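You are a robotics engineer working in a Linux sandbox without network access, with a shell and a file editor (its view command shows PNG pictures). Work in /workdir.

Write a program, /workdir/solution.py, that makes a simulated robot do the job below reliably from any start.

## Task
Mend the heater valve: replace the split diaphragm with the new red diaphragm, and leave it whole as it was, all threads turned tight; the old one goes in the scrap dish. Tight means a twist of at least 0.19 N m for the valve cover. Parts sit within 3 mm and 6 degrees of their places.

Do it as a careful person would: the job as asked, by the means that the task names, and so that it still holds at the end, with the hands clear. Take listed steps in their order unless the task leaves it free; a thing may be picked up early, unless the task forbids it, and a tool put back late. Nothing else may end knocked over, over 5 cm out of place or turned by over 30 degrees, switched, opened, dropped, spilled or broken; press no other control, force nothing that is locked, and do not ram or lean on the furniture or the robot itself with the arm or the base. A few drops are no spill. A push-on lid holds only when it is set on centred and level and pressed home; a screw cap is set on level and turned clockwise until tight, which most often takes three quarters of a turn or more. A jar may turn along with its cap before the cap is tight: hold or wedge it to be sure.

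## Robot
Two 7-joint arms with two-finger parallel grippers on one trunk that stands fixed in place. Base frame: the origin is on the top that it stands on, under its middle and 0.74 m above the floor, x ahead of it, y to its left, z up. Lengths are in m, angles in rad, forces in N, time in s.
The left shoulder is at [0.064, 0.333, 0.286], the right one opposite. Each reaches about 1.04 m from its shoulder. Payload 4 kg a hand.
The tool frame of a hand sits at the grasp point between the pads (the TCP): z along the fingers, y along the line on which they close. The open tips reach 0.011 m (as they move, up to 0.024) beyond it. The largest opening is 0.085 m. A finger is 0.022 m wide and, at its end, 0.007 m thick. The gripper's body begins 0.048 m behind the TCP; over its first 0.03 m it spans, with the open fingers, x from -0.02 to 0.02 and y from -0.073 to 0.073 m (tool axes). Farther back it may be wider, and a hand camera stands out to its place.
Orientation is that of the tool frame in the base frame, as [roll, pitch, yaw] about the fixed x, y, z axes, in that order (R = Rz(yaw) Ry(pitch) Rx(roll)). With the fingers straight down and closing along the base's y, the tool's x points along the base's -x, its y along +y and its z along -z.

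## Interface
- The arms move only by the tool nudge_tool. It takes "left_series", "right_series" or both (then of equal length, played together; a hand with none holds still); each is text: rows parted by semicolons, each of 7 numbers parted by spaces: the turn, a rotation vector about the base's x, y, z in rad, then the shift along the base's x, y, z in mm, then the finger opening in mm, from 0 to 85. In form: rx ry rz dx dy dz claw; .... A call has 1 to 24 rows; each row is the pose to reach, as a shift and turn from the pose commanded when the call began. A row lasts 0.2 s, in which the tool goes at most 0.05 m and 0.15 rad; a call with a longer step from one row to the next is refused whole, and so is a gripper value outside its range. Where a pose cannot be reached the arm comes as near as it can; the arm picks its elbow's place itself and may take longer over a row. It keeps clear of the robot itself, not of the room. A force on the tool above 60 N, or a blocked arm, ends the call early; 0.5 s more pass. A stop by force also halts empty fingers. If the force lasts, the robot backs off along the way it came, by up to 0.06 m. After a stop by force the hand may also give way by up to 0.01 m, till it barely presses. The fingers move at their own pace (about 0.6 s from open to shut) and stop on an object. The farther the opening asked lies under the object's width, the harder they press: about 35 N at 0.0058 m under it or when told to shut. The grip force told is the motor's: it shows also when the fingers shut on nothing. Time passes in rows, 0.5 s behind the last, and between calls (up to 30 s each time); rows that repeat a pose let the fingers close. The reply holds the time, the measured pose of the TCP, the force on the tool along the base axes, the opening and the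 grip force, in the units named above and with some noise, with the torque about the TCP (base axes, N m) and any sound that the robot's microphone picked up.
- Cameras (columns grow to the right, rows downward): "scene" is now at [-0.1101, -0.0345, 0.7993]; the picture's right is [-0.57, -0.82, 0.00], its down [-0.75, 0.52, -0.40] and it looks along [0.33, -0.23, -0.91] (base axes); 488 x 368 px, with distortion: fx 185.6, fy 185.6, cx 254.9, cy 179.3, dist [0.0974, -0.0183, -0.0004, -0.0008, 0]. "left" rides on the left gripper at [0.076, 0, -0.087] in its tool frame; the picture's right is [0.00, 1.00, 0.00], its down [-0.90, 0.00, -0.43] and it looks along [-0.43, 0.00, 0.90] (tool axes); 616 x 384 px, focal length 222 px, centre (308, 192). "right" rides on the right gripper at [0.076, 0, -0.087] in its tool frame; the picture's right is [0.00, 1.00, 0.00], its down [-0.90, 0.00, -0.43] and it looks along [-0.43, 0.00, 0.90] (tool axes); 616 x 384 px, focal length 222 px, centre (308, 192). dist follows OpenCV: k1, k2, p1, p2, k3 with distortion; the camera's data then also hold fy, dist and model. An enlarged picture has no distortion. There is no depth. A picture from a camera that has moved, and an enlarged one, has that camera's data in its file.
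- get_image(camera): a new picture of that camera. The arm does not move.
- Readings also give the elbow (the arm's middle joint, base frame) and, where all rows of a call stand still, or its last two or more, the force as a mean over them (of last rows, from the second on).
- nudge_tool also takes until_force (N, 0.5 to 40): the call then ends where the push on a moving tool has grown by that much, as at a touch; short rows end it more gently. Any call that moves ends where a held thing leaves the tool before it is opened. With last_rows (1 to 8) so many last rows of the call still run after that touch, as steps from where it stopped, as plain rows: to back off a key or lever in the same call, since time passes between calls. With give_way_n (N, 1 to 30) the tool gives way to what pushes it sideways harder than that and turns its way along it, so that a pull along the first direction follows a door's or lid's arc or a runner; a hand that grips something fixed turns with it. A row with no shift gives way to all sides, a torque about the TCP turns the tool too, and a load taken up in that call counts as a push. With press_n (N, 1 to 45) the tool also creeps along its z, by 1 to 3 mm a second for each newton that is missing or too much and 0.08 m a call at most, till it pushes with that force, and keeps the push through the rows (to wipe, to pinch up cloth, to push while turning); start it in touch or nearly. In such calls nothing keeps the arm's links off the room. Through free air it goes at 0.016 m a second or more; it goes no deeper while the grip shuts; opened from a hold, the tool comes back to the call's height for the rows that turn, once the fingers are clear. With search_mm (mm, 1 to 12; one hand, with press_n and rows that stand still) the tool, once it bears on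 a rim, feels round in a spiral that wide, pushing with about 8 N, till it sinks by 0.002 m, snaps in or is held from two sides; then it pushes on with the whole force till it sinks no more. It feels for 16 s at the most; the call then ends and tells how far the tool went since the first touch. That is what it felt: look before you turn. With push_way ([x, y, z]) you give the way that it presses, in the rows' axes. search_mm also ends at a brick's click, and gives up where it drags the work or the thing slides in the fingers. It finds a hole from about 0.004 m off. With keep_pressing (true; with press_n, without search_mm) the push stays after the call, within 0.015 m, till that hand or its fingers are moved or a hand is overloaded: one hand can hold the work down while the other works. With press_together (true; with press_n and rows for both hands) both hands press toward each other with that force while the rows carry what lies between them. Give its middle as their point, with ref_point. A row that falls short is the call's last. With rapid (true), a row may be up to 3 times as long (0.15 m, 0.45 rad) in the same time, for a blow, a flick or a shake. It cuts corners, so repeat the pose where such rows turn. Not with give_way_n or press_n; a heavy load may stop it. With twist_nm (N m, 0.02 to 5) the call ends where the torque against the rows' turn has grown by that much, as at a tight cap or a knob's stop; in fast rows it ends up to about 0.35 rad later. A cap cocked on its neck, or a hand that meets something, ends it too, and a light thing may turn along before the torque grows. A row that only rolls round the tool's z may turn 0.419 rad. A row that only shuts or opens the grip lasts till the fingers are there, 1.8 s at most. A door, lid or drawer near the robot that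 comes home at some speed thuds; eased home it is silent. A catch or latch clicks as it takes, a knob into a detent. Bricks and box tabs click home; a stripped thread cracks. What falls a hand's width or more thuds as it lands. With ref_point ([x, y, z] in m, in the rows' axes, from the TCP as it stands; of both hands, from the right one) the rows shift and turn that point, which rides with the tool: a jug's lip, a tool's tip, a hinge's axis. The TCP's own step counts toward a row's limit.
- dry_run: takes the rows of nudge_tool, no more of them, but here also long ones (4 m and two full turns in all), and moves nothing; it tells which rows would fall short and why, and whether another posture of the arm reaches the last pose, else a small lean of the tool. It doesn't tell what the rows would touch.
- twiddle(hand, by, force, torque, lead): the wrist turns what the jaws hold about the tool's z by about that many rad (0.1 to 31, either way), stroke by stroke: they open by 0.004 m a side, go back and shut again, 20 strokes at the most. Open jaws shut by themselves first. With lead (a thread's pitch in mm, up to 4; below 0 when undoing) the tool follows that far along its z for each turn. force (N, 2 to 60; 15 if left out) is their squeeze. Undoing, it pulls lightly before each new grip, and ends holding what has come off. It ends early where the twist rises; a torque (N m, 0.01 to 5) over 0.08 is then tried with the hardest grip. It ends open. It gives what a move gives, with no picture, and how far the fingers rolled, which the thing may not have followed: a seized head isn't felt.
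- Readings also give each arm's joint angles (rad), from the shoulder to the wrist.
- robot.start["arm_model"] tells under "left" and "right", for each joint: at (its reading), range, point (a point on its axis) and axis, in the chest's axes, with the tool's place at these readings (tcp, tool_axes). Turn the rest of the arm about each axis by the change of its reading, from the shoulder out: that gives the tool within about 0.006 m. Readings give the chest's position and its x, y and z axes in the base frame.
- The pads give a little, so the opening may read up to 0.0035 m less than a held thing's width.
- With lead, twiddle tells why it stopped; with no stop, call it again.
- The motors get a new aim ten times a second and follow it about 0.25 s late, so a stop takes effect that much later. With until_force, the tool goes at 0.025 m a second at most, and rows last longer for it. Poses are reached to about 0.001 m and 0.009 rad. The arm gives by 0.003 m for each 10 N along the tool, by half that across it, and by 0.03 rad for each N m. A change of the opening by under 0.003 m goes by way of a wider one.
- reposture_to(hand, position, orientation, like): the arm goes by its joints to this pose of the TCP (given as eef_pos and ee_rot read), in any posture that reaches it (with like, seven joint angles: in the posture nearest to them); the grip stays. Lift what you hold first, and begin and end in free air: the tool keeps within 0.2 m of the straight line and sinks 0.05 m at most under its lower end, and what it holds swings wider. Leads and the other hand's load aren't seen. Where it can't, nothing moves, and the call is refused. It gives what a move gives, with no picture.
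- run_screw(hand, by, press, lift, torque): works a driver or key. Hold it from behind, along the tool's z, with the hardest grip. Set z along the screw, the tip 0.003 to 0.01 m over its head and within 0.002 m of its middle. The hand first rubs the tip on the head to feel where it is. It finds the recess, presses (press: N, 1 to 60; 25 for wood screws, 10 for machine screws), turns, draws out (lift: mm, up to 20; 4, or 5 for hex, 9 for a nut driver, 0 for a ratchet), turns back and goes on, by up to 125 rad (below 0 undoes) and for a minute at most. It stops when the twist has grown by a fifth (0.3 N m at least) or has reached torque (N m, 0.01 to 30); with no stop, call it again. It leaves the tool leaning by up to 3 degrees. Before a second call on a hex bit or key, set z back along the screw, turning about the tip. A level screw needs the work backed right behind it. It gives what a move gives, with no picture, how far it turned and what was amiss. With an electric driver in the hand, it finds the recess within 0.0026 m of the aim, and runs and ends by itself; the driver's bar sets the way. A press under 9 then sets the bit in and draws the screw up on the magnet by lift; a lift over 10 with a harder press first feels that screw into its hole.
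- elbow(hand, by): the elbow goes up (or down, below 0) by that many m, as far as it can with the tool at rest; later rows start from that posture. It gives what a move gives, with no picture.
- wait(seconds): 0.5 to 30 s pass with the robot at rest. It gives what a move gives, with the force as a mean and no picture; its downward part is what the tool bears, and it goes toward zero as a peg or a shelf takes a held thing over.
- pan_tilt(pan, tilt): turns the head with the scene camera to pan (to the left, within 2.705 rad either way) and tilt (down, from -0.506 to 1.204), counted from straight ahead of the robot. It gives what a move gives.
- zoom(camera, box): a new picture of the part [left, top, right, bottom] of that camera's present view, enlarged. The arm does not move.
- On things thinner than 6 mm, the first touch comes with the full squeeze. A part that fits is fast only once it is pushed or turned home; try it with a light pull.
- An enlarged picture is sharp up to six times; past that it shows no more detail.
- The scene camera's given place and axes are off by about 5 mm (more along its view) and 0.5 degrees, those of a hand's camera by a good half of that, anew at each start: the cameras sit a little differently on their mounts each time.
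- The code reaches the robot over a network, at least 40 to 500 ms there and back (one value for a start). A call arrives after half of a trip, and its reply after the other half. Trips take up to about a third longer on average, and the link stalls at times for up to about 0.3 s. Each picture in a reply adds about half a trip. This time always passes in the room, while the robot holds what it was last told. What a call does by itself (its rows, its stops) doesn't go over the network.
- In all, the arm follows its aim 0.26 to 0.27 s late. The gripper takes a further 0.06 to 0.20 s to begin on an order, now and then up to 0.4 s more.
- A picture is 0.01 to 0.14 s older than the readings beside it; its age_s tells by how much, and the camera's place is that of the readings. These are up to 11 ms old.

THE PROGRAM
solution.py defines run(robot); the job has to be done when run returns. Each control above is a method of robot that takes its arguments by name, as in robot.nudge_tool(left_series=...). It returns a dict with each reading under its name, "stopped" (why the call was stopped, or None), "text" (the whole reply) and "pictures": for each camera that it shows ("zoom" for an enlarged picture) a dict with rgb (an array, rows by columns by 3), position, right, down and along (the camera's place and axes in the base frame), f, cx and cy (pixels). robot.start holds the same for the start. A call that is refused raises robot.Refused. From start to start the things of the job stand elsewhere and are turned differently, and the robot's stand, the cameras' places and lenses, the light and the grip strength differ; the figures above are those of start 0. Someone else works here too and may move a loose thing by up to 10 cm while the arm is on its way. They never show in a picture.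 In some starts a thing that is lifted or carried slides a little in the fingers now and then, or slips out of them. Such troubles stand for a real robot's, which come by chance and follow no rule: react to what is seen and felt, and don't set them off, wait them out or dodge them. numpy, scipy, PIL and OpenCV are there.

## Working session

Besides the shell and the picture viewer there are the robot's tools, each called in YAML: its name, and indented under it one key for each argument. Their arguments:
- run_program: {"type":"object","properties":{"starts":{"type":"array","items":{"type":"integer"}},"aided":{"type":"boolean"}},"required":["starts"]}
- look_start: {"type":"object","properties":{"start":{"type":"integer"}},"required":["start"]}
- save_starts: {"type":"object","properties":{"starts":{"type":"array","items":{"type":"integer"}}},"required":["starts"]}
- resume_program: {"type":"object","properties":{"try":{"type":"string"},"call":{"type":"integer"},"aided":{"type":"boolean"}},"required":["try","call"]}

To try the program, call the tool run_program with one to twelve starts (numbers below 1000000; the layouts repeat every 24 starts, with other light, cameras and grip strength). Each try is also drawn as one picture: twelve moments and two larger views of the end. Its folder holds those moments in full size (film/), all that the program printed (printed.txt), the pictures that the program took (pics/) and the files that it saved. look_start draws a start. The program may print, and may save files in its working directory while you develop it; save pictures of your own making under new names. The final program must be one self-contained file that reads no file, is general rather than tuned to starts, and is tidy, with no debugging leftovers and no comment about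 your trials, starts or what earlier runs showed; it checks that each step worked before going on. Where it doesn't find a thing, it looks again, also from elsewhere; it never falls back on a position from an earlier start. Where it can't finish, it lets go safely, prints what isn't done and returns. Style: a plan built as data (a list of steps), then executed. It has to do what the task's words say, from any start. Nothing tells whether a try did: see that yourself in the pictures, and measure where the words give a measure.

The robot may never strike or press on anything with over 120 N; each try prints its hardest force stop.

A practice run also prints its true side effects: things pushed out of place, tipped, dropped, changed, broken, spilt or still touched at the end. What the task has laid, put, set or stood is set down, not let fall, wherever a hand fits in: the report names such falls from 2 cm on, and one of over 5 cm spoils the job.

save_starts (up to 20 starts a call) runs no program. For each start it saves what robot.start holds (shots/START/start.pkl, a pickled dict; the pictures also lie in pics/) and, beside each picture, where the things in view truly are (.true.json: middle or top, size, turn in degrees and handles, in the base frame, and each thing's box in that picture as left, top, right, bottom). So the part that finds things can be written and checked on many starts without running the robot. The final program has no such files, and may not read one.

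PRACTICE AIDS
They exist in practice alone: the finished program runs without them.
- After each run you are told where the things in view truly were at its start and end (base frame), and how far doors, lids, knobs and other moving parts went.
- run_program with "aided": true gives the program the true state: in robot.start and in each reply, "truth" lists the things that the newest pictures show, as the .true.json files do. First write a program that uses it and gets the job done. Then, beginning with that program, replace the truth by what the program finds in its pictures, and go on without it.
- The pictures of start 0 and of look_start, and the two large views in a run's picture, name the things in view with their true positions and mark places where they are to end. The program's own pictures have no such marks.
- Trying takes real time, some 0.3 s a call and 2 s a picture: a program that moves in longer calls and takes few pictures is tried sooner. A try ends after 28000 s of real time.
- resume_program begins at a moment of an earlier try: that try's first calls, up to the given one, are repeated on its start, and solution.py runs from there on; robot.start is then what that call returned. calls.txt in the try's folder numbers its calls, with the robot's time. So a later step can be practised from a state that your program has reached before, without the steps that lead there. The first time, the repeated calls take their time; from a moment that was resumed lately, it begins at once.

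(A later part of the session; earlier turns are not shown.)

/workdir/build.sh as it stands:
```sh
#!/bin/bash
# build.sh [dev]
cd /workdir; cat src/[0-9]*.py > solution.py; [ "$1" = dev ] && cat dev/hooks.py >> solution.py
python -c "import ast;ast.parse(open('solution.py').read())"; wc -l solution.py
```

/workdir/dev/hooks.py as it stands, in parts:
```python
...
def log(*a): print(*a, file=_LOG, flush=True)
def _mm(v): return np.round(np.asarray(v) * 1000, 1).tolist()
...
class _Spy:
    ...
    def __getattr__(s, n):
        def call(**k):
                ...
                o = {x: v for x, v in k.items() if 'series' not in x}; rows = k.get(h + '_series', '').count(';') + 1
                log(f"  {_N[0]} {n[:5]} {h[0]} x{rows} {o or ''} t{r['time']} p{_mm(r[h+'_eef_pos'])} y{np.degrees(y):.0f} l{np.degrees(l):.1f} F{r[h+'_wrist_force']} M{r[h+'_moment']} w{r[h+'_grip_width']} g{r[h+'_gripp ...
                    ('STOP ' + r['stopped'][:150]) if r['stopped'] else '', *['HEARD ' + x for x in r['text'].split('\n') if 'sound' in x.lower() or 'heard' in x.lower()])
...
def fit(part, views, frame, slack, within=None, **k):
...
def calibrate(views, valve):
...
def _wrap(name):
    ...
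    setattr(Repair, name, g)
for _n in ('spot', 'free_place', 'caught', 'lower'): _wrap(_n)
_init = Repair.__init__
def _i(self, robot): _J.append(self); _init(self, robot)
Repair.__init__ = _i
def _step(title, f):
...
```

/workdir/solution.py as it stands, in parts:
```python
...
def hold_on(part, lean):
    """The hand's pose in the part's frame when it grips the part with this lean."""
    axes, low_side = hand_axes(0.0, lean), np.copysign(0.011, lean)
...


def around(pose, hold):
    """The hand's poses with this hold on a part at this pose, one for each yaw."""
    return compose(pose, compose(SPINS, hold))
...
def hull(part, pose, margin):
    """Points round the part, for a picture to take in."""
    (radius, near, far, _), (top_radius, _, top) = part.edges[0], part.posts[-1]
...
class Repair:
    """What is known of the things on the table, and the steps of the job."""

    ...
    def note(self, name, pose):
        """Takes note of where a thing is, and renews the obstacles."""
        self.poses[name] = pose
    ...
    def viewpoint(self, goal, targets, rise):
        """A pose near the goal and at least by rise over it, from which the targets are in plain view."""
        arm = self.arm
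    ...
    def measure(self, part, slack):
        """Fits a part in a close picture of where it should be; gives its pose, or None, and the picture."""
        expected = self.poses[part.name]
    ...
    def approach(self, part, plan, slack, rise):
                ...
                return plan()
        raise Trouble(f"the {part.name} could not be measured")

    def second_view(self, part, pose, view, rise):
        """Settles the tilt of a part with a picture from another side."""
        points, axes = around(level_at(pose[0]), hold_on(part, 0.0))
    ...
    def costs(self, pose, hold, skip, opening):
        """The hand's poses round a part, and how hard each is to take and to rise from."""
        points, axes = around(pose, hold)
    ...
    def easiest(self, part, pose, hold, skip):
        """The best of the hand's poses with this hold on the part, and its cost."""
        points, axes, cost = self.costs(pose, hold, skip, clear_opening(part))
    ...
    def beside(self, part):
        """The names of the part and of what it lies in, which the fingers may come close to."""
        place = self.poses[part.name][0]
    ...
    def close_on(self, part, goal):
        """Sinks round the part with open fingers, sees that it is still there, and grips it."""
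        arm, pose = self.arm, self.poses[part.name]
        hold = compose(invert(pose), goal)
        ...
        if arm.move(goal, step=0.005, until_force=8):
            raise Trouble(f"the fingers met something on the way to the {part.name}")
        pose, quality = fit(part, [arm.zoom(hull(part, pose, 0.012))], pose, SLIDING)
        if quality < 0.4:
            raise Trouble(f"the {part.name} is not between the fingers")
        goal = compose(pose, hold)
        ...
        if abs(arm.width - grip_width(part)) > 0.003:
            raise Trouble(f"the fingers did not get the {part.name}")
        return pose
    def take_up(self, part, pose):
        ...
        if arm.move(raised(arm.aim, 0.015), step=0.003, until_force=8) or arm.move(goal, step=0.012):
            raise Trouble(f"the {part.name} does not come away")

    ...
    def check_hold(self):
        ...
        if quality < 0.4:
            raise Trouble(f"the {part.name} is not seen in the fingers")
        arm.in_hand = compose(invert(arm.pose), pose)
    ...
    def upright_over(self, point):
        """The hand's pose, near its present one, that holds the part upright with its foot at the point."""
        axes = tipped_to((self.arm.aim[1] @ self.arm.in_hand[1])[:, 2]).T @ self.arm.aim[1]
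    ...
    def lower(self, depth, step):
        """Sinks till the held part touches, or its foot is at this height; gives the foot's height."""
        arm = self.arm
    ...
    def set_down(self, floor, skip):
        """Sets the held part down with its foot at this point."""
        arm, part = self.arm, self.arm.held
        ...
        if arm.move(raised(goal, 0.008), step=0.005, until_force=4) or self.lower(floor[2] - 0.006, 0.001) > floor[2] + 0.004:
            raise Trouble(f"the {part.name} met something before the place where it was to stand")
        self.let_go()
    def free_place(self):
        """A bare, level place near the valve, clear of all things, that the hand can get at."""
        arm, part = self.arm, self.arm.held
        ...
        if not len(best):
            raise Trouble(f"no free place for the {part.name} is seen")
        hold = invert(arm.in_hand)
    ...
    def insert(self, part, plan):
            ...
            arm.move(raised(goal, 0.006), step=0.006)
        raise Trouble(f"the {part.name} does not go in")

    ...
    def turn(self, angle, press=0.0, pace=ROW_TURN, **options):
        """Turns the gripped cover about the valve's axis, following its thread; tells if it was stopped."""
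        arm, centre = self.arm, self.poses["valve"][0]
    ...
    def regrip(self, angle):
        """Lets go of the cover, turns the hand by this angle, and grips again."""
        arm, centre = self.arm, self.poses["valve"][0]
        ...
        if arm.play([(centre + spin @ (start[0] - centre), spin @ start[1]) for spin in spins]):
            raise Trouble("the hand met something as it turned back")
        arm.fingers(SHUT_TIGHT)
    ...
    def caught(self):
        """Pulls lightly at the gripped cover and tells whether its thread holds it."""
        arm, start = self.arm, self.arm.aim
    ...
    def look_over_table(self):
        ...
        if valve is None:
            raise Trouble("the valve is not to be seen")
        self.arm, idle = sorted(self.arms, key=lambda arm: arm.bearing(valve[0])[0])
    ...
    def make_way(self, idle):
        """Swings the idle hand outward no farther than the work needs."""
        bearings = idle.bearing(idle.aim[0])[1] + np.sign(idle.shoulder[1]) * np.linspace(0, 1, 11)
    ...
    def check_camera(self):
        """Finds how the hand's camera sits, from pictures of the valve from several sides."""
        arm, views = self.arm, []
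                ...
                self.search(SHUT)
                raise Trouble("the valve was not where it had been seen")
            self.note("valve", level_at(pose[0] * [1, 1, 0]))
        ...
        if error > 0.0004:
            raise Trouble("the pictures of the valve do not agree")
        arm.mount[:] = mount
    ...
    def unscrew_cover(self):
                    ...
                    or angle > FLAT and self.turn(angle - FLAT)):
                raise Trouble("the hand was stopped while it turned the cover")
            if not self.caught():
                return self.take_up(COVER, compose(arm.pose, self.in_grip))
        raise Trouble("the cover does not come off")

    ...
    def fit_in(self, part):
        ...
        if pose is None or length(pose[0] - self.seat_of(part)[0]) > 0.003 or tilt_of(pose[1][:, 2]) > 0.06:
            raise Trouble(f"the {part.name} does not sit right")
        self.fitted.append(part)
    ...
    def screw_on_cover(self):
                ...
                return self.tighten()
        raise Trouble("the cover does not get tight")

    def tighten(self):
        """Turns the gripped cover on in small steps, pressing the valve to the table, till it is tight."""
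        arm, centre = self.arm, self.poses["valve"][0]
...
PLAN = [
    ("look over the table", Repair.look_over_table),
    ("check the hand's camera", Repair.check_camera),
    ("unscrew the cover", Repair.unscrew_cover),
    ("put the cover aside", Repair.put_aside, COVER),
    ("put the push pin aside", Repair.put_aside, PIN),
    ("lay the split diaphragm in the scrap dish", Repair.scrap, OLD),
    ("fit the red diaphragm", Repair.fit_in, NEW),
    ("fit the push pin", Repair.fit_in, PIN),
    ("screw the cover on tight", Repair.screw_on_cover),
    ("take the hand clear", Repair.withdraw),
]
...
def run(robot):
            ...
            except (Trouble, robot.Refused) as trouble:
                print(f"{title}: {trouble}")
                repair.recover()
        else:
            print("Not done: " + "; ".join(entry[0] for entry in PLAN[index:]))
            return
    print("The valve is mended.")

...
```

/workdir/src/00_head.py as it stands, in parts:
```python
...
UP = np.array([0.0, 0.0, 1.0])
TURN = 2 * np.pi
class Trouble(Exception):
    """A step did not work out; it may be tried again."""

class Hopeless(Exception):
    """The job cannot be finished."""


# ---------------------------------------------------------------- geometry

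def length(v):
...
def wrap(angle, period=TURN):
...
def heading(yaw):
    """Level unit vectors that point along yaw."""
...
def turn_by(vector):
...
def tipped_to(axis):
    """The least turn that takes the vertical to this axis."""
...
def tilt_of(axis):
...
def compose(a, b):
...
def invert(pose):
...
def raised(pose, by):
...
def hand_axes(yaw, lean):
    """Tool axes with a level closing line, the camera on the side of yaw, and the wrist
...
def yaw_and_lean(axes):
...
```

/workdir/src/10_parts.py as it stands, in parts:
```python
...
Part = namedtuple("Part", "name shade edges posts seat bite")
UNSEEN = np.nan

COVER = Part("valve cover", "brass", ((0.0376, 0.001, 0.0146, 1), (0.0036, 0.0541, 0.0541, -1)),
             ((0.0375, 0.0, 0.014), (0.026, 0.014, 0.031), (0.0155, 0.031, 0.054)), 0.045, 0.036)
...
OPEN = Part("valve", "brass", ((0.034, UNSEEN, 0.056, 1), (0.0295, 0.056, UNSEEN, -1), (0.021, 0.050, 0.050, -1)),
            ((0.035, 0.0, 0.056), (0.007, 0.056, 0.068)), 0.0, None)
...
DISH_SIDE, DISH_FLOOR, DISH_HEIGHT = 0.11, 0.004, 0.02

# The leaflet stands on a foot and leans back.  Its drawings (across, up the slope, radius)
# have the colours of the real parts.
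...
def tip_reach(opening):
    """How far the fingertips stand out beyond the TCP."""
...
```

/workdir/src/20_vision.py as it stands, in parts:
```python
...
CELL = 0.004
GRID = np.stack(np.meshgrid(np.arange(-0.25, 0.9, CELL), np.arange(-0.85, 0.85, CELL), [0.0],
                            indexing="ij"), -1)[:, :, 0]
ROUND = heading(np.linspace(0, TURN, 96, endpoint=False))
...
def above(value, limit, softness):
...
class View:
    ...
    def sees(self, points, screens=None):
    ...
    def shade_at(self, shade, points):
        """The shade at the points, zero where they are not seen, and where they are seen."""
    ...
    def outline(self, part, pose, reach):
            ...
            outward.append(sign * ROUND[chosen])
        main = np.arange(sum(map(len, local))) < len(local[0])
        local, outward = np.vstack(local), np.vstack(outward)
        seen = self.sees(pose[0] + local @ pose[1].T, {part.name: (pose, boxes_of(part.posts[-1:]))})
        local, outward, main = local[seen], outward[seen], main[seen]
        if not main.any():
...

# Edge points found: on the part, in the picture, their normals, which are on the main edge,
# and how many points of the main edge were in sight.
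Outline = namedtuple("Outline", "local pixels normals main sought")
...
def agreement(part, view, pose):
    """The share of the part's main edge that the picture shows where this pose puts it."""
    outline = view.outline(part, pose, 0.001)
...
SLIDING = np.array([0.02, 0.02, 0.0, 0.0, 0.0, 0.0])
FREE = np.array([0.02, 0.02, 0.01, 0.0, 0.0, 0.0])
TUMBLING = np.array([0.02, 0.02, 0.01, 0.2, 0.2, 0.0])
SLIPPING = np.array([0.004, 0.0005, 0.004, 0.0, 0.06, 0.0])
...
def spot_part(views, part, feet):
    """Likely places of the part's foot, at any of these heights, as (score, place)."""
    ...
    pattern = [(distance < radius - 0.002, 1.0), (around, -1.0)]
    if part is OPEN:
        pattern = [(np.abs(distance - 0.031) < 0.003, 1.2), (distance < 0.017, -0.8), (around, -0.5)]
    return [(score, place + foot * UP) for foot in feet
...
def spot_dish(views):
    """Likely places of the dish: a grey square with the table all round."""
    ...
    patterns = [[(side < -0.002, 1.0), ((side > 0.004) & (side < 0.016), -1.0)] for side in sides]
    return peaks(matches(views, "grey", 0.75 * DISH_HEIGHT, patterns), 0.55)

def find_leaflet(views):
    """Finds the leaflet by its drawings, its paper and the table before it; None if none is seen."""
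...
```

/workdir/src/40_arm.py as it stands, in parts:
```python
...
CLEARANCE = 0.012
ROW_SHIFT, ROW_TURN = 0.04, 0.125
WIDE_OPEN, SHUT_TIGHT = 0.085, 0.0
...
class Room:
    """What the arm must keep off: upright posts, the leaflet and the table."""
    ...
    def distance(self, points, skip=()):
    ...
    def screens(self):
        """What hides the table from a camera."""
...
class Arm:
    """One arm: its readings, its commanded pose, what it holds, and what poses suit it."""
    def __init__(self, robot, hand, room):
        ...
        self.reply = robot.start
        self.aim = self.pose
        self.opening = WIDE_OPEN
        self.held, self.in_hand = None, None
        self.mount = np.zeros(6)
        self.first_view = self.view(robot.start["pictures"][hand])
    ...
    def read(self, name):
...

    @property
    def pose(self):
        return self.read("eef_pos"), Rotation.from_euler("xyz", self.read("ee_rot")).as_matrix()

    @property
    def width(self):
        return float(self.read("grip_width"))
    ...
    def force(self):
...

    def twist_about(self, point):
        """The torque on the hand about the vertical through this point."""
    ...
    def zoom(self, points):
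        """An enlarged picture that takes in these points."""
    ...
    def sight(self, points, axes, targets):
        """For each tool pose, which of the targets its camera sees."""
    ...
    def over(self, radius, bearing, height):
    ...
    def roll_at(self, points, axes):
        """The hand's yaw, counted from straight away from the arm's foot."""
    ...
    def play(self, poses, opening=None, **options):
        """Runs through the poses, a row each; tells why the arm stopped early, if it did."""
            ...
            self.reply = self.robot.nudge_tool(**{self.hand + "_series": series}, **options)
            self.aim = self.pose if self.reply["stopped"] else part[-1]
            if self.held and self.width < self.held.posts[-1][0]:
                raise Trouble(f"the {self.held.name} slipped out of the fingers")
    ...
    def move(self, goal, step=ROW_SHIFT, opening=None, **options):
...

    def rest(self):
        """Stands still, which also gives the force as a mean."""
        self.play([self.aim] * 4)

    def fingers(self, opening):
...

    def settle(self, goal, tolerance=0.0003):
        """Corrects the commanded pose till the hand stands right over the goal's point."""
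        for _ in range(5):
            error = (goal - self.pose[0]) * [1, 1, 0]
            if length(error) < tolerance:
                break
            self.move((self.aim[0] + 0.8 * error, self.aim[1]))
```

View /tmp/m.png

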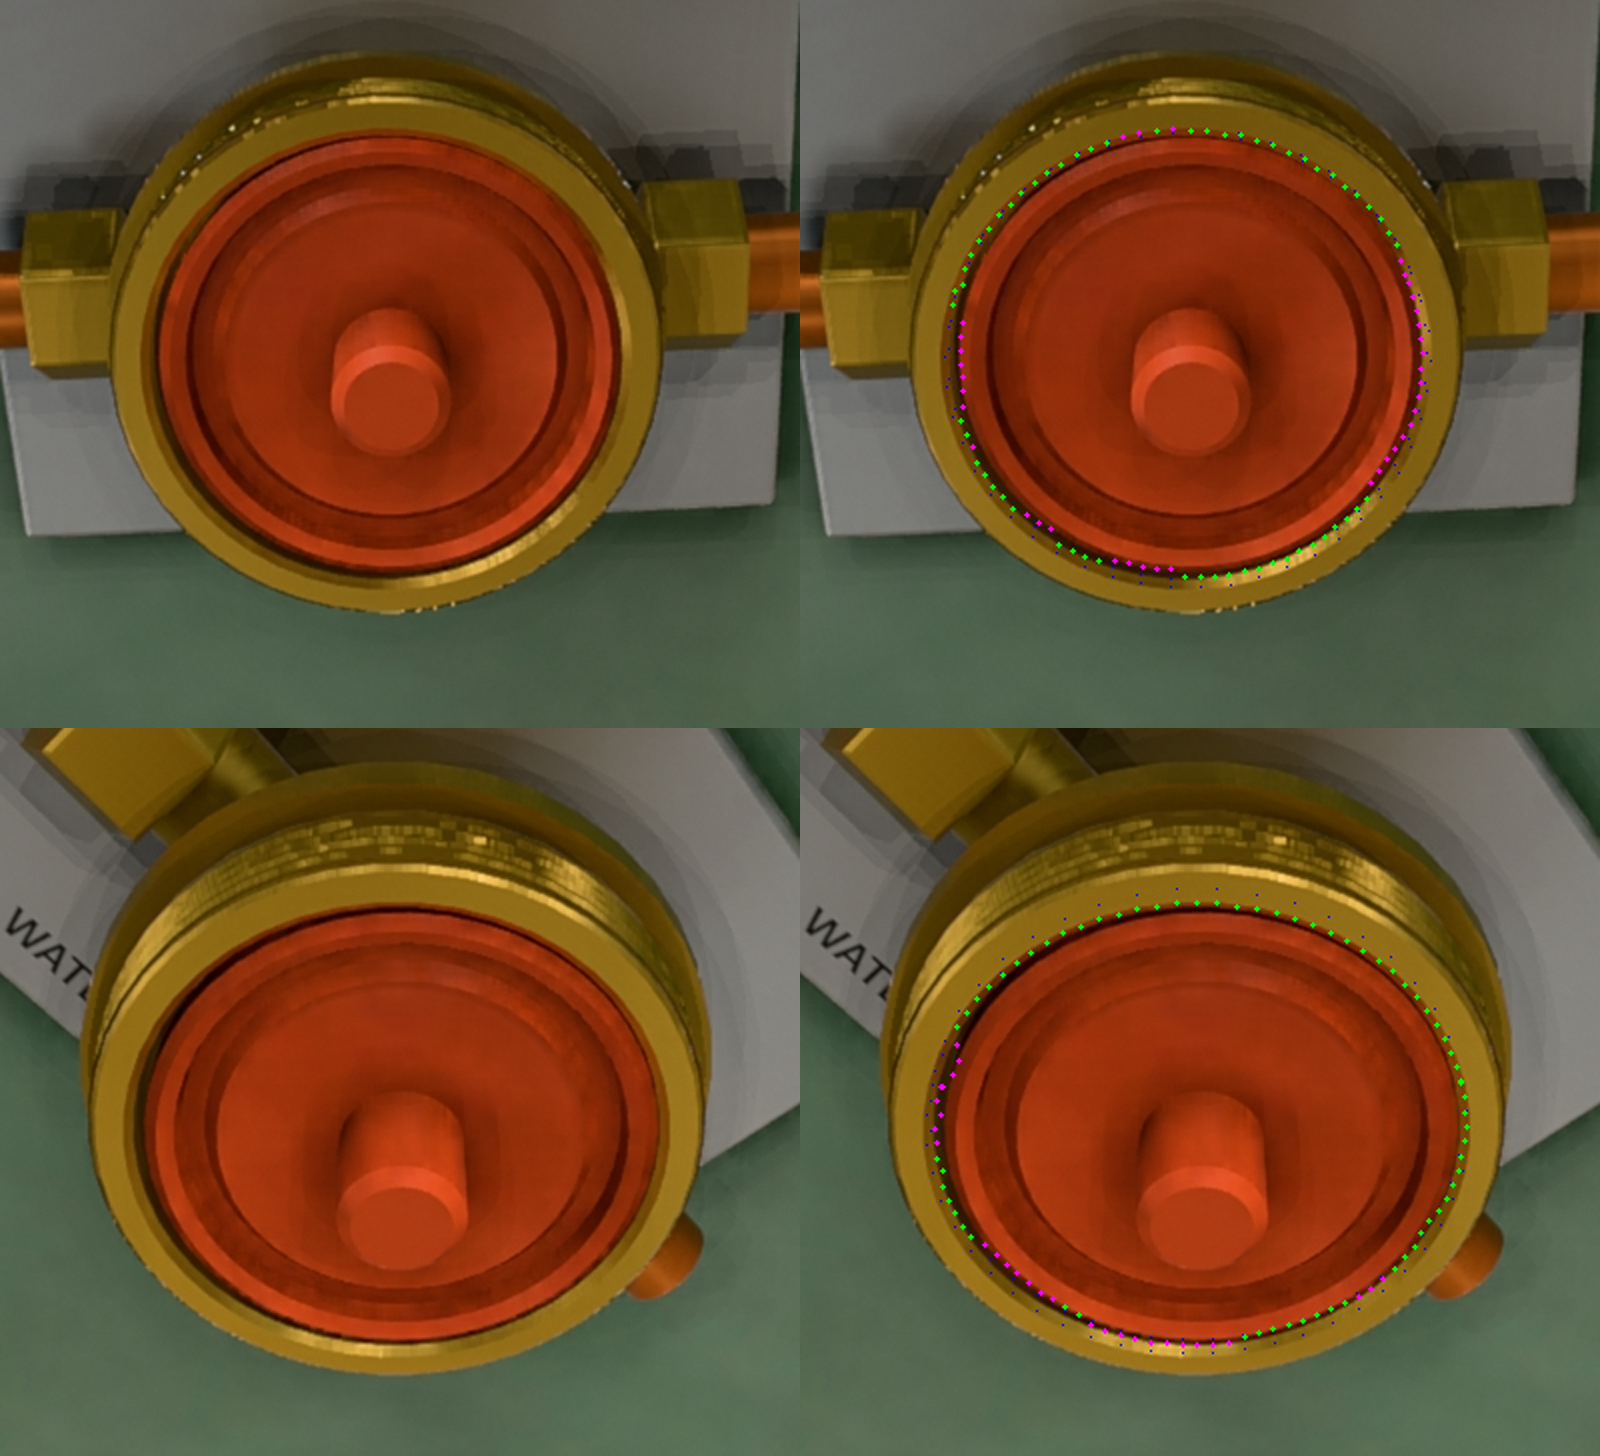

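```bash
cd /workdir; python - <<'EOF'
import re
def sub(path, old, new):
    s=open(path).read(); assert s.count(old)==1,(path,old[:60],s.count(old)); open(path,'w').write(s.replace(old,new))
sub('src/00_head.py','''class Hopeless(Exception):
    """The job cannot be finished."""


''','')
s=open('src/10_parts.py').read()
a=s.index('COVER = Part('); b=s.index('# The leaflet stands')
s=s[:a]+'''COVER = Part("valve cover", "brass", ((0.0376, 0.0015, 0.0144, 1), (0.0036, 0.0545, 0.0545, -1)),
             ((0.0375, 0.0, 0.014), (0.026, 0.014, 0.031), (0.0155, 0.031, 0.054)), 0.045, 0.036)
PIN = Part("push pin", "white", ((0.01845, 0.0027, 0.0027, 1),),
           ((0.0185, 0.0, 0.003), (0.0105, 0.003, 0.019), (0.003, 0.019, 0.056)), 0.053, 0.023)
NEW = Part("red diaphragm", "red", ((0.028, 0.0024, 0.005, 1),),
           ((0.028, 0.0, 0.005), (0.007, 0.005, 0.018)), 0.050, 0.0075)
OLD = NEW._replace(name="split diaphragm", shade="black")

# The shut valve is known by its cover and the pin's tip, the open one by its rim and what lies within.
SHUT = Part("valve", "brass", ((0.0376, 0.046, 0.0596, 1), (0.003, UNSEEN, 0.1076, -1)),
            ((0.0375, 0.0, 0.076), (0.0155, 0.076, 0.099)), None, None)
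RIM = (0.0332, UNSEEN, 0.056, 1)
EMPTY = Part("valve", "brass", (RIM, (0.02165, 0.051, 0.051, -1)), ((0.035, 0.0, 0.05), (0.007, 0.05, 0.068)), None, None)
WORN = EMPTY._replace(edges=(RIM, (0.02845, 0.0546, 0.0549, -1)))
MENDED = EMPTY._replace(edges=(RIM, (0.029, 0.0562, 0.0545, -1)))
DISH = Part("scrap dish", "grey", None, ((0.072, 0.0, 0.02),), None, None)

PLATE_RADIUS, PLATE_HEIGHT, RIM_HEIGHT = 0.075, 0.035, 0.056
THREAD_LENGTH, THREAD_PITCH = 0.005, 0.002
DISH_SIDE, DISH_FLOOR = 0.11, 0.004

'''+s[b:]
open('src/10_parts.py','w').write(s)
sub('src/20_vision.py','''        main = np.arange(sum(map(len, local))) < len(local[0])
        local, outward = np.vstack(local), np.vstack(outward)
''','''        local, outward = np.vstack(local), np.vstack(outward)
        main = length(local[:, :2]) > 0.01
''')
sub('src/20_vision.py','''which are on the main edge,
# and how many points of the main edge were in sight.''','''which are on the main edges,
# and how many points of the main edges were in sight.''')
sub('src/20_vision.py',"the part's main edge that","the part's main edges that")
sub('src/20_vision.py','    if part is OPEN:\n','    if RIM in part.edges:\n')
sub('src/20_vision.py','0.75 * DISH_HEIGHT','0.015')
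sub('src/40_arm.py','''    def settle(self, goal, tolerance=0.0003):
        """Corrects the commanded pose till the hand stands right over the goal's point."""
        for _ in range(5):
            error = (goal - self.pose[0]) * [1, 1, 0]
            if length(error) < tolerance:
                break
            self.move((self.aim[0] + 0.8 * error, self.aim[1]))
''','''    def settle(self, point):
        """Corrects the commanded pose till the hand stands right over the point."""
        for _ in range(3):
            error = (point - self.pose[0]) * [1, 1, 0]
            if length(error) < 0.0006:
                break
            self.move((self.aim[0] + 0.7 * error, self.aim[1]))
''')
sub('src/40_arm.py','''            self.aim = self.pose if self.reply["stopped"] else part[-1]
''','''            self.aim = self.pose if self.reply["stopped"] or "press_n" in options else part[-1]
''')
sub('src/40_arm.py','''    def rest(self):
        """Stands still, which also gives the force as a mean."""
        self.play([self.aim] * 4)
''','''    def rest(self, **options):
        """Plays rows that stand still, which also gives the force as a mean."""
        self.play([self.aim] * 4, **options)
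''')
EOF
cat > src/50_job.py <<'EOF'

# ---------------------------------------------------------------- the work

YAWS = np.linspace(0, TURN, 48, endpoint=False)
SPINS = (np.zeros((len(YAWS), 3)), turn_by(YAWS[:, None] * UP))
LEANS = (0.0, 0.17, -0.17, 0.35, -0.35, 0.52)
FLAT = TURN / 8
SURFACES = {"table": 0.0, "mat": 0.008}
PARK_RADIUS, PARK_HEIGHT = 0.35, 0.38
CARRY_HEIGHT = 0.06
ARM_GIVE = 0.00015
# The cover is tight from 0.19 N m on; the aim leaves room for the noise of the readings.
TIGHT_AIM = 0.28


def height_of(part):
    return part.posts[-1][2]


def grip_width(part):
    return 2 * part.posts[-1][0]


def clear_opening(part):
    return grip_width(part) + 0.022


def hover_height(part):
    """How far the hand rises from its grip to be well clear of the part."""
    return height_of(part) - part.bite + 0.03


def hold_on(part, lean):
    """The hand's pose in the part's frame when it grips the part with this lean."""
    axes, low_side = hand_axes(0.0, lean), np.copysign(0.011, lean)
    corner = np.array([low_side * (1 - abs(lean) / 0.8), 0, part.bite])
    return corner - axes @ [low_side, 0, tip_reach(grip_width(part))], axes


def around(pose, hold):
    """The hand's poses with this hold on a part at this pose, one for each yaw."""
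    return compose(pose, compose(SPINS, hold))


def level_at(point):
    return np.array(point, float), np.eye(3)


def apart(a, b):
    """The distance between points as seen from above."""
    return length((a - b)[..., :2])


def hull(part, pose, margin):
    """Points round the part, for a picture to take in."""
    (radius, near, far, _), (top_radius, _, top) = part.edges[0], part.posts[-1]
    rings = [(radius + margin, np.nanmin([near, far])), (radius + margin, far), (top_radius, top + margin)]
    return pose[0] + np.vstack([r * ROUND[::8] + z * UP for r, z in rings]) @ pose[1].T


class Repair:
    """What is known of the things on the table, and the steps of the job."""

    def __init__(self, robot):
        self.room = Room()
        self.arms = [Arm(robot, hand, self.room) for hand in ("left", "right")]
        self.arm = None
        self.poses = {}
        self.fitted = [OLD, PIN, COVER]
        self.surface = np.full(GRID.shape[:2], np.nan)

    # -- keeping track

    @property
    def valve(self):
        """What the valve looks like now."""
        looks = ((COVER, SHUT), (OLD, WORN), (NEW, MENDED))
        return next((look for part, look in looks if part in self.fitted), EMPTY)

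    @property
    def centre(self):
        return self.poses["valve"][0] * [1, 1, 0]

    @property
    def valve_top(self):
        return max([RIM_HEIGHT] + [part.seat + height_of(part) for part in self.fitted])

    def seat_of(self, part):
        return level_at(self.centre + part.seat * UP)

    def note(self, thing, pose):
        """Takes note of where a thing is, and renews the obstacles."""
        self.poses[thing.name] = pose
        things = self.room.things
        things["valve"] = [(*self.centre[:2], PLATE_RADIUS, 0, PLATE_HEIGHT), (*self.centre[:2], 0.04, 0, self.valve_top)]
        for part in (COVER, PIN, OLD, NEW, DISH):
            things.pop(part.name, None)
            if part in self.fitted:
                self.poses[part.name] = self.seat_of(part)
            elif part.name in self.poses and part is not self.arm.held:
                x, y, z = self.poses[part.name][0]
                things[part.name] = [(x, y, part.posts[0][0], 0, z + height_of(part))]

    def beside(self, part):
        """The names of the part and of what it lies in, which the fingers may come close to."""
        place = self.poses[part.name][0]
        return [part.name] + [name for name in ("valve", DISH.name) if apart(self.poses[name][0], place) < 0.06]

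    def look(self):
        view = self.arm.look()
        self.chart(view)
        return view

    def chart(self, view):
        """Renews the map of the bare, level places."""
        bare = np.full(self.surface.shape, np.nan)
        for shade, height in SURFACES.items():
            values, seen = view.shade_at(shade, GRID + height * UP)
            bare[values > 0.5] = height
        self.surface = np.where(seen > 0, bare, self.surface)

    # -- finding things

    def spot(self, thing, views):
        """The likeliest pose of a thing in these views; None if they don't show it."""
        if thing is DISH:
            found = spot_dish(views)
        else:
            found = spot_part(views, thing, [0.0] if thing.seat is None else [0.004, thing.seat])
        if thing.name in self.poses:
            found = [(score - max(apart(place, self.poses[thing.name][0]) - 0.12, 0), place) for score, place in found]
        found = [(score, place) for score, place in found
                 if score > 0.4 and self.room.distance(place, skip=self.room.things) > 0.015]
        return level_at(max(found, key=lambda peak: peak[0])[1]) if found else None

    def lookout(self, places, weights):
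        """An easy, new pose high over the table whose camera sees most of the places, and which it sees."""
        arm = self.arm
        _, bearing = arm.bearing(weights @ places / weights.sum())
        radius, swing, height, roll = (grid.ravel() for grid in np.meshgrid(
            (0.24, 0.31, 0.38), (-0.6, -0.3, 0, 0.3, 0.6), (0.26, 0.35), (-2.2, -1.5, -0.7, 0, 0.7, 1.5, 2.2)))
        points, axes = arm.over(radius, bearing + swing, height), hand_axes(bearing + swing + roll, 0.0)
        seen = arm.sight(points, axes, places) & (length(places - points[:, None]) < 0.52)
        change = np.abs(roll - arm.roll)
        cost = arm.strain(points, axes) - seen @ weights / weights.sum() + 0.03 * np.abs(swing)
        best = np.argmin(cost + 0.01 * change + 0.2 * (change < 0.5))
        return (points[best], axes[best]), seen[best]

    def search(self, thing):
        """Looks for a thing from here and then from other places, till it is seen."""
        middle, reach = (self.poses[thing.name][0], 0.16) if thing.name in self.poses else (self.centre, 0.33)
        places = GRID[::8, ::8].reshape(-1, 3)
        places = places[(apart(places, middle) < reach) & (self.room.distance(places, self.room.things) > 0.03)]
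        weights = np.ones(len(places))
        for _ in range(7):
            pose = self.spot(thing, [self.look()])
            if pose is not None:
                return self.note(thing, pose)
            goal, seen = self.lookout(places, weights)
            self.arm.travel(goal)
            weights[seen] *= 0.15
        raise Trouble(f"the {thing.name} is not to be seen")

    def viewpoint(self, goal, targets, rise):
        """A pose near the goal and at least by rise over it, from which the targets are in plain view."""
        arm = self.arm
        up, side, across = (grid.ravel() for grid in np.meshgrid(
            (0, 0.02, 0.05, 0.09, 0.14), (-0.08, -0.06, -0.04, -0.02, 0, 0.025, 0.05), (-0.09, -0.05, 0, 0.05, 0.09)))
        yaw = yaw_and_lean(goal[1])[0]
        offsets = np.outer(up + rise, UP) + np.outer(side, heading(yaw)) + np.outer(across, heading(yaw + TURN / 4))
        points, axes = goal[0] + offsets, np.broadcast_to(goal[1], (len(offsets), 3, 3))
        cost = arm.strain(points, axes) - 2 * arm.sight(points, axes, targets).mean(1) + 3 * length(offsets)
        return points[np.argmin(cost)], goal[1]

    def measure(self, part, slack):
        """Fits a part in a close picture of where it should be; gives its pose, or None, and the picture."""
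        expected = self.poses[part.name]
        view = self.arm.zoom(hull(part, expected, 0.015))
        pose, quality = fit(part, [view], expected, slack)
        if quality < 0.7:
            guess = self.spot(part, [view])
            if guess is not None:
                pose, quality = max((pose, quality), fit(part, [view], guess, slack), key=lambda result: result[1])
        return (pose if quality > 0.45 else None), view

    def approach(self, part, plan, slack, rise):
        """Goes to look at a part from near the pose that plan gives for working on it, till the part
        is found where it was expected; gives that pose."""
        for _ in range(5):
            expected = self.poses[part.name]
            self.arm.travel(self.viewpoint(plan(), hull(part, expected, 0.004), rise))
            pose, view = self.measure(part, slack)
            if pose is None:
                self.search(part)
                continue
            if tilt_of(pose[1][:, 2]) > 0.05:
                pose = self.second_view(part, pose, view)
            self.note(part, pose)
            if length(pose[0] - expected[0]) < 0.012:
                return plan()
        raise Trouble(f"the {part.name} could not be measured")

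    def second_view(self, part, pose, view):
        """Settles the tilt of a part with a picture from another side."""
        points, axes = around(level_at(pose[0] + 0.1 * UP), hold_on(part, 0.0))
        change = np.abs(wrap(YAWS - yaw_and_lean(self.arm.aim[1])[0]))
        best = np.argmin(self.arm.strain(points, axes) + np.abs(change - 1.6))
        self.arm.travel(self.viewpoint((points[best], axes[best]), hull(part, pose, 0.004), 0))
        views = [view, self.arm.zoom(hull(part, pose, 0.015))]
        fits = [fit(part, views, start, TUMBLING) for start in (pose, level_at(pose[0]))]
        better, quality = max(fits, key=lambda result: result[1])
        return better if quality > 0.45 else pose

    # -- choosing how to hold

    def costs(self, pose, hold, skip, opening):
        """The hand's poses round a part, and how hard each is to take and to rise from."""
        points, axes = around(pose, hold)
        strain = self.arm.strain(np.stack([points, points + 0.04 * UP, points + 0.08 * UP]), axes, skip, opening)
        return points, axes, strain.max(0)

    def easiest(self, part, pose, hold, skip):
        """The best of the hand's poses with this hold on the part, and its cost."""
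        points, axes, cost = self.costs(pose, hold, skip, clear_opening(part))
        roll = self.arm.roll_at(points, axes)
        cost = cost + 0.02 * np.abs(roll - self.arm.roll) + 0.015 * np.abs(roll)
        best = np.argmin(cost)
        return (points[best], axes[best]), cost[best]

    def stroke(self, hold, way):
        """The best stroke with this hold on the cover: the hand's first pose, its cost, and the angle."""
        cover = raised(self.seat_of(COVER), self.poses["valve"][0][2])
        points, axes, strain = self.costs(cover, hold, ["valve"], clear_opening(COVER))
        roll, steps = self.arm.roll_at(points, axes), round(FLAT / YAWS[1])
        choices = []
        for flats in (1, 2, 3, 4):
            worst = np.max([np.roll(strain + 0.01 * np.abs(roll), -way * k) for k in range(flats * steps + 1)], 0)
            best = np.argmin(worst)
            choices.append(((points[best], axes[best]), worst[best] + 0.6 / flats, way * flats * FLAT))
        return min(choices, key=lambda choice: choice[1])

    def at_valve(self, part, hold):
        """The best pose of the hand that holds the part in its seat, and its cost."""
        if part is COVER:
            return self.stroke(hold, -1)[:2]
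        return self.easiest(part, self.seat_of(part), hold, ["valve", part.name])

    def at_dish(self, part, hold):
        return self.easiest(part, self.poses[DISH.name], hold, [DISH.name, part.name])

    def choose_grip(self, part, onward):
        """The hand's pose on the part, with a lean that also suits the place that it goes on to."""
        choices = []
        for lean in LEANS:
            hold = hold_on(part, lean)
            pose, cost = self.easiest(part, self.poses[part.name], hold, self.beside(part))
            choices.append((cost + 0.4 * abs(lean) + (onward(part, hold)[1] if onward else 0), pose))
        return min(choices, key=lambda choice: choice[0])[1]

    # -- taking

    def grip(self, part):
        self.arm.fingers(SHUT_TIGHT)
        if abs(self.arm.width - grip_width(part)) > 0.003:
            raise Trouble(f"the fingers did not get the {part.name}")

    def close_on(self, part, goal):
        """Sinks round the part with open fingers, sees that it is still there, and grips it.
        Gives the part's pose in the hand."""
        arm, mark = self.arm, self.valve if part in self.fitted else part
        arm.travel(raised(goal, hover_height(part)), clear_opening(part))
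        if arm.move(goal, step=0.005, until_force=8):
            raise Trouble(f"the fingers met something on the way to the {part.name}")
        expected = self.poses[mark.name]
        pose, quality = fit(mark, [arm.zoom(hull(mark, expected, 0.012))], expected, SLIDING)
        if quality < 0.4:
            raise Trouble(f"the {part.name} is not between the fingers")
        self.note(mark, pose)
        arm.settle(goal[0] + pose[0] - expected[0])
        self.grip(part)
        risen = self.poses["valve"][0][2] if part in self.fitted else 0
        point, axes = compose(invert(arm.pose), raised(self.poses[part.name], risen))
        return point * [1, 0, 1], axes

    def take_up(self, part, in_hand):
        """Lifts the gripped part clear, gently at first."""
        arm, start = self.arm, self.arm.aim
        clear = self.valve_top if "valve" in self.beside(part) else 0
        if arm.move(raised(start, 0.012), step=0.002, until_force=9) or arm.force[2] < -5:
            arm.move(start, step=0.003)
            raise Trouble(f"the {part.name} does not come away")
        arm.held, arm.in_hand = part, in_hand
        if part in self.fitted:
            self.fitted.remove(part)
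            clear = self.valve_top
        self.note(self.valve, level_at(self.centre))
        arm.move(raised(arm.aim, max(clear + 0.016, CARRY_HEIGHT) - arm.foot[2]), step=0.012)

    def take(self, part, onward=None):
        if self.arm.held is part:
            return
        mark, slack = (self.valve, SLIDING) if part in self.fitted else (part, TUMBLING)
        goal = self.approach(mark, lambda: self.choose_grip(part, onward), slack, hover_height(part))
        self.take_up(part, self.close_on(part, goal))

    def check_hold(self):
        """Sees how the part lies in the fingers."""
        arm, part = self.arm, self.arm.held
        view = arm.zoom(hull(part, compose(arm.pose, arm.in_hand), 0.015))
        results = []
        for sunk in (0.0, 0.006, 0.012):
            within = compose(invert(arm.pose), raised(compose(arm.pose, arm.in_hand), -sunk))
            results.append(fit(part, [view], arm.pose, SLIPPING, within))
            if results[-1][1] > 0.7:
                break
        pose, quality = max(results, key=lambda result: result[1])
        if quality < 0.4:
            raise Trouble(f"the {part.name} is not seen in the fingers")
        arm.in_hand = compose(invert(arm.pose), pose)

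    # -- putting

    def upright_over(self, point):
        """The hand's pose, near its present one, that holds the part upright with its foot at the point."""
        axes = tipped_to((self.arm.aim[1] @ self.arm.in_hand[1])[:, 2]).T @ self.arm.aim[1]
        return point - axes @ self.arm.in_hand[0], axes

    def lower(self, depth, step):
        """Sinks till the held part touches, or its foot is at this height; gives the foot's height."""
        arm = self.arm
        arm.move(raised(arm.aim, depth - arm.foot[2]), step=step, until_force=3)
        return arm.foot[2]

    def let_go(self):
        arm, part = self.arm, self.arm.held
        pose, arm.held = level_at(arm.foot), None
        self.note(part, pose)
        arm.fingers(clear_opening(part))
        arm.move(raised(arm.aim, hover_height(part)), step=0.01)

    def set_down(self, floor, skip):
        """Sets the held part down with its foot at this point."""
        arm, part = self.arm, self.arm.held
        goal, _ = self.easiest(part, level_at(floor), invert(arm.in_hand), skip)
        arm.travel(raised(goal, CARRY_HEIGHT - floor[2]))
        self.check_hold()
        if arm.move(raised(self.upright_over(floor), 0.008), step=0.005, until_force=4) \
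                or self.lower(floor[2] - 0.006, 0.001) > floor[2] + 0.004:
            raise Trouble(f"the {part.name} met something before the place where it was to stand")
        self.let_go()

    def free_place(self):
        """A bare, level place near the valve, clear of all things, that the hand can get at."""
        arm, part = self.arm, self.arm.held
        bare = sum(ndimage.distance_transform_edt(self.surface == height) for height in SURFACES.values()) * CELL
        places = (GRID + np.nan_to_num(self.surface)[..., None] * UP)[::4, ::4]
        spare = bare[::4, ::4] - part.posts[0][0]
        places, spare = places[spare > 0.012], spare[spare > 0.012]
        gap = self.room.distance(places) - part.posts[0][0]
        cost = (length(places - self.centre) + 4 * np.maximum(0.03 - spare, 0)
                + 3 * np.maximum(0.06 - gap, 0) + np.where(gap < 0.03, np.inf, 0))
        best = np.argsort(cost)[:60]
        best = best[np.isfinite(cost[best])]
        if not len(best):
            raise Trouble(f"no free place for the {part.name} is seen")
        hold = invert(arm.in_hand)
        return places[min(best, key=lambda k: cost[k] + self.easiest(part, level_at(places[k]), hold, ())[1])]

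    def set_aside(self):
        self.look()
        self.set_down(self.free_place(), ())

    def insert(self, part):
        """Lowers the held part into its place in the valve, feeling round if it catches."""
        arm = self.arm
        home = part.seat + (THREAD_LENGTH if part is COVER else 0)
        rise = self.valve_top + CLEARANCE + 0.006 - part.seat
        self.check_hold()
        goal = self.approach(self.valve, lambda: self.at_valve(part, invert(arm.in_hand))[0], SLIDING, rise)
        arm.travel(raised(goal, rise))
        self.check_hold()
        goal = self.upright_over(self.centre + (self.valve_top + 0.004) * UP)
        arm.move(goal, step=0.006)
        arm.settle(goal[0])
        if self.lower(home - 0.004, 0.002 if part is COVER else 0.001) > home + 0.0008:
            arm.rest(press_n=6, search_mm=3, push_way=[0, 0, -1])
        if abs(arm.foot[2] - home) > 0.0017:
            raise Trouble(f"the {part.name} does not go in")

    # -- turning the cover

    def pressed(self, force):
        """The commanded pose with which the hand presses down by about this force."""
        point, axes = self.arm.aim
        return point - force * ARM_GIVE * (UP + axes[:, 2] * axes[2, 2]), axes

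    def turn(self, angle, pace, **options):
        """Turns the gripped cover about the valve's axis, following its thread; tells if it was stopped."""
        point, axes = self.arm.aim
        angles = np.linspace(0, angle, int(np.ceil(abs(angle) / pace)) + 1)[1:]
        return self.arm.play([(self.centre + spin @ (point - self.centre) + share / TURN * THREAD_PITCH * UP, spin @ axes)
                              for share, spin in zip(angles, turn_by(angles[:, None] * UP))], **options)

    def regrip(self, angle):
        """Lets go of the cover, turns the hand by this angle, and grips again."""
        arm = self.arm
        arm.fingers(clear_opening(COVER))
        point, axes = arm.aim
        spins = turn_by(np.linspace(0, angle, int(np.ceil(abs(angle) / ROW_TURN)) + 1)[1:, None] * UP)
        if arm.play([(self.centre + spin @ (point - self.centre), spin @ axes) for spin in spins]):
            raise Trouble("the hand met something as it turned back")
        self.grip(COVER)

    def caught(self):
        """Pulls lightly at the gripped cover and tells whether its thread holds it."""
        arm, start = self.arm, self.arm.aim
        arm.rest()
        before = arm.force[2]
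        arm.play([raised(start, 0.002)] * 5)
        pull = before - arm.force[2]
        arm.move(start)
        return pull > 3.5

    def grip_cover(self, way):
        """Grips the cover on the valve for strokes this way round; gives their angle, and its pose in the hand."""
        def plan():
            strokes = [(self.stroke(hold_on(COVER, lean), way), lean) for lean in LEANS]
            return min(strokes, key=lambda choice: choice[0][1] + 0.4 * abs(choice[1]))[0]

        self.approach(SHUT, lambda: plan()[0], FREE, hover_height(COVER))
        goal, _, angle = plan()
        return angle, self.close_on(COVER, goal)

    def tighten(self):
        """Turns the gripped cover on in small steps, pressing the valve to the table, till it is tight."""
        arm, twists = self.arm, [0.0]
        arm.move(self.pressed(8))
        while np.mean(twists[-2:]) < TIGHT_AIM:
            if len(twists) > 14:
                raise Trouble("the cover does not get tight")
            self.turn(-0.025, ROW_TURN)
            arm.rest()
            twists.append(abs(arm.twist_about(self.centre)))
        arm.fingers(clear_opening(COVER))
        arm.move(raised(arm.aim, hover_height(COVER)), step=0.01)

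    # -- the steps

    def look_over_table(self):
        """Draws both hands back, finds the leaflet and the valve, and chooses the hand that works."""
        views = [arm.first_view for arm in self.arms]
        for arm in self.arms:
            arm.move(raised(arm.aim, max(PARK_HEIGHT - arm.aim[0][2], 0)))
        for arm in self.arms:
            for roll in np.copysign(1.5, arm.roll) * np.array([1, 0, -1]):
                arm.travel((arm.over(PARK_RADIUS, arm.park_bearing, PARK_HEIGHT), hand_axes(arm.park_bearing + roll, 0.0)))
                views.append(arm.look())
        self.room.leaflet = find_leaflet(views)
        for view in views:
            view.screens.update(self.room.screens())
            self.chart(view)
        valve = self.spot(SHUT, views)
        if valve is None:
            raise Trouble("the valve is not to be seen")
        self.arm, idle = sorted(self.arms, key=lambda arm: arm.bearing(valve[0])[0])
        self.note(SHUT, valve)
        for thing in (NEW, DISH):
            pose = self.spot(thing, views)
            if pose is not None:
                self.note(thing, pose)
        self.make_way(idle)
        for thing in (NEW, DISH):
            if thing.name not in self.poses:
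                self.search(thing)
                self.make_way(idle)

    def make_way(self, idle):
        """Swings the idle hand outward no farther than the work needs."""
        bearings = idle.bearing(idle.aim[0])[1] + np.sign(idle.shoulder[1]) * np.linspace(0, 1, 11)
        points = idle.over(PARK_RADIUS, bearings, PARK_HEIGHT)
        places = np.array([pose[0] for pose in self.poses.values()])
        best = np.argmax(np.minimum(apart(points[:, None], places).min(1), 0.21))
        self.room.things.pop("idle hand", None)
        if best:
            idle.travel((points[best], turn_by((bearings[best] - bearings[0]) * UP) @ idle.aim[1]))
        camera = compose(idle.pose, idle.camera)[0]
        self.room.things["idle hand"] = [(*idle.pose[0][:2], 0.08, PARK_HEIGHT - 0.015, 0.8),
                                         (*camera[:2], 0.035, camera[2] - 0.03, camera[2] + 0.1)]

    def check_camera(self):
        """Finds how the hand's camera sits, from pictures of the valve from several sides."""
        arm, views = self.arm, []
        side = np.copysign(1, arm.roll)
        for roll, rise in ((1.6, 0.2), (1.6, 0.055), (0.0, 0.055), (-1.6, 0.055), (-0.8, 0.16)):
            yaw = arm.bearing(self.centre)[1] + side * roll
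            grips = [compose((self.seat_of(COVER)[0], turn_by((yaw + more) * UP)), hold_on(COVER, lean))
                     for more in (0, -0.3, 0.3) for lean in (0.0, 0.2, 0.4)]
            grip = min(grips, key=lambda pose: arm.strain(*raised(pose, rise)))
            arm.travel(self.viewpoint(grip, hull(SHUT, self.poses["valve"], 0.01), rise))
            pose, view = self.measure(SHUT, FREE)
            if pose is None:
                self.search(SHUT)
                raise Trouble("the valve was not where it had been seen")
            self.note(SHUT, level_at(pose[0] * [1, 1, 0]))
            views.append(view)
        mount, pose, error = calibrate(views, self.poses["valve"])
        if error > 0.0004:
            raise Trouble("the pictures of the valve do not agree")
        arm.mount[:] = mount
        self.note(SHUT, pose)

    def unscrew_cover(self):
        arm = self.arm
        if COVER not in self.fitted:
            return
        angle, in_hand = self.grip_cover(1)
        arm.move(self.pressed(10))
        stopped = self.turn(FLAT, ROW_TURN / 2)
        arm.move(self.pressed(-10))
        for stroke in range(round(4 * TURN / angle)):
            if stroke:
                self.regrip(-angle)
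            rest = angle - FLAT * (stroke == 0)
            if stopped or rest > 0 and self.turn(rest, ROW_TURN):
                raise Trouble("the hand was stopped while it turned the cover")
            if not self.caught():
                return self.take_up(COVER, in_hand)
        raise Trouble("the cover does not come off")

    def put_aside(self, part):
        self.take(part)
        self.set_aside()

    def scrap(self, part):
        arm = self.arm
        self.take(part, self.at_dish)
        for _ in range(4):
            dish = self.poses[DISH.name][0]
            goal, _ = self.at_dish(part, invert(arm.in_hand))
            arm.travel(self.viewpoint(goal, dish + 0.085 * ROUND[::6], CARRY_HEIGHT))
            self.search(DISH)
            if apart(self.poses[DISH.name][0], dish) < 0.025:
                break
        self.set_down(self.poses[DISH.name][0] + DISH_FLOOR * UP, [DISH.name])
        self.search(DISH)
        if apart(self.poses[DISH.name][0], self.poses[part.name][0]) > 0.025:
            raise Trouble(f"the {part.name} is not in the dish")

    def fit_in(self, part):
        self.take(part, self.at_valve)
        self.insert(part)
        self.let_go()
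        pose, _ = self.measure(part, TUMBLING)
        if pose is None or length(pose[0] - self.seat_of(part)[0]) > 0.006 or tilt_of(pose[1][:, 2]) > 0.1:
            raise Trouble(f"the {part.name} does not sit right")
        self.fitted.append(part)
        self.note(part, pose)

    def screw_on_cover(self):
        arm = self.arm
        if COVER in self.fitted:
            angle, _ = self.grip_cover(-1)
        else:
            self.take(COVER, self.at_valve)
            self.insert(COVER)
            angle, centre = self.stroke(invert(arm.in_hand), -1)[2], arm.foot * [1, 1, 0]
            arm.held = None
            self.fitted.append(COVER)
            self.note(SHUT, level_at(centre))
        arm.move(self.pressed(4))
        for stroke in range(round(-4 * TURN / angle)):
            if stroke:
                self.regrip(-angle)
            if self.turn(angle, ROW_TURN / 2, twist_nm=0.12):
                break
        self.tighten()
        self.approach(SHUT, lambda: raised(arm.aim, -hover_height(COVER)), FREE, hover_height(COVER))
        if self.poses["valve"][0][2] > 0.0015:
            self.unscrew_cover()
            raise Trouble("the cover got tight before it was down")

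    def withdraw(self):
        self.arm.travel(raised(self.arm.aim, max(0.25 - self.arm.aim[0][2], 0)))

    # -- after trouble

    def recover(self):
        """Forgets what has slipped out, and gets the hand clear of the work."""
        arm = self.arm
        if arm is None:
            return
        if arm.held and arm.width < arm.held.posts[-1][0]:
            part, arm.held = arm.held, None
            self.note(part, level_at(arm.foot * [1, 1, 0]))
        if arm.held:
            rise = self.valve_top + 0.016 - arm.foot[2]
        else:
            arm.fingers(max(arm.width, clear_opening(COVER)))
            rise = 0.17 - arm.aim[0][2]
        arm.move(raised(arm.aim, max(rise, 0)), step=0.01)

    def give_up(self):
        """Sets down what the hand still holds, and takes the hand clear."""
        if self.arm is not None:
            if self.arm.held:
                self.set_aside()
            self.withdraw()


PLAN = [
    ("look over the table", Repair.look_over_table),
    ("check the hand's camera", Repair.check_camera),
    ("unscrew the cover", Repair.unscrew_cover),
    ("put the cover aside", Repair.put_aside, COVER),
    ("put the push pin aside", Repair.put_aside, PIN),
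    ("lay the split diaphragm in the scrap dish", Repair.scrap, OLD),
    ("fit the red diaphragm", Repair.fit_in, NEW),
    ("fit the push pin", Repair.fit_in, PIN),
    ("screw the cover on tight", Repair.screw_on_cover),
    ("take the hand clear", Repair.withdraw),
]
ATTEMPTS = 6


def carry_out(robot, repair, title, step, *arguments):
    """Tries a step, and after trouble again; tells whether it was done."""
    for attempt in range(ATTEMPTS):
        try:
            if attempt:
                repair.recover()
            step(repair, *arguments)
            return True
        except (Trouble, robot.Refused) as trouble:
            print(f"{title}: {trouble}")
    return False


def run(robot):
    repair = Repair(robot)
    for index, entry in enumerate(PLAN):
        if not carry_out(robot, repair, *entry):
            carry_out(robot, repair, "get clear", Repair.recover)
            carry_out(robot, repair, "let go safely", Repair.give_up)
            print("Not done: " + "; ".join(title for title, *_ in PLAN[index:]))
            return
    print("The valve is mended.")
EOF
python - <<'EOF'
def sub(path, old, new):
    s=open(path).read(); assert s.count(old)==1,(path,old[:60],s.count(old)); open(path,'w').write(s.replace(old,new))
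sub('/workdir/src/40_arm.py','''        self.aim = self.pose
        self.opening = WIDE_OPEN
''','''        self.aim = self.pose
        self.park_bearing = 0.7 * self.bearing(self.aim[0])[1]
        self.opening = WIDE_OPEN
''')
sub('/workdir/src/40_arm.py','''    def twist_about(self''','''    @property
    def foot(self):
        """Where the foot of the held part is."""
        return compose(self.pose, self.in_hand)[0]

    def twist_about(self''')
sub('/workdir/dev/hooks.py',"for _n in ('spot', 'free_place', 'caught', 'lower'): _wrap(_n)","""for _n in ('spot', 'free_place', 'caught', 'lower'): _wrap(_n)
_tw = Arm.twist_about
def _t(self, p): r = _tw(self, p); log('    twist', round(r, 3)); return r
Arm.twist_about = _t""")
sub('/workdir/dev/hooks.py',"w{r[h+'_grip_width']}","{'foot'+str(_mm(compose((np.array(r[h+'_eef_pos']),R),_J[0].arm.in_hand)[0])) if _J and _J[0].arm and _J[0].arm.held else ''} w{r[h+'_grip_width']}")
EOF
./build.sh dev
```

```text
1421 solution.py
```

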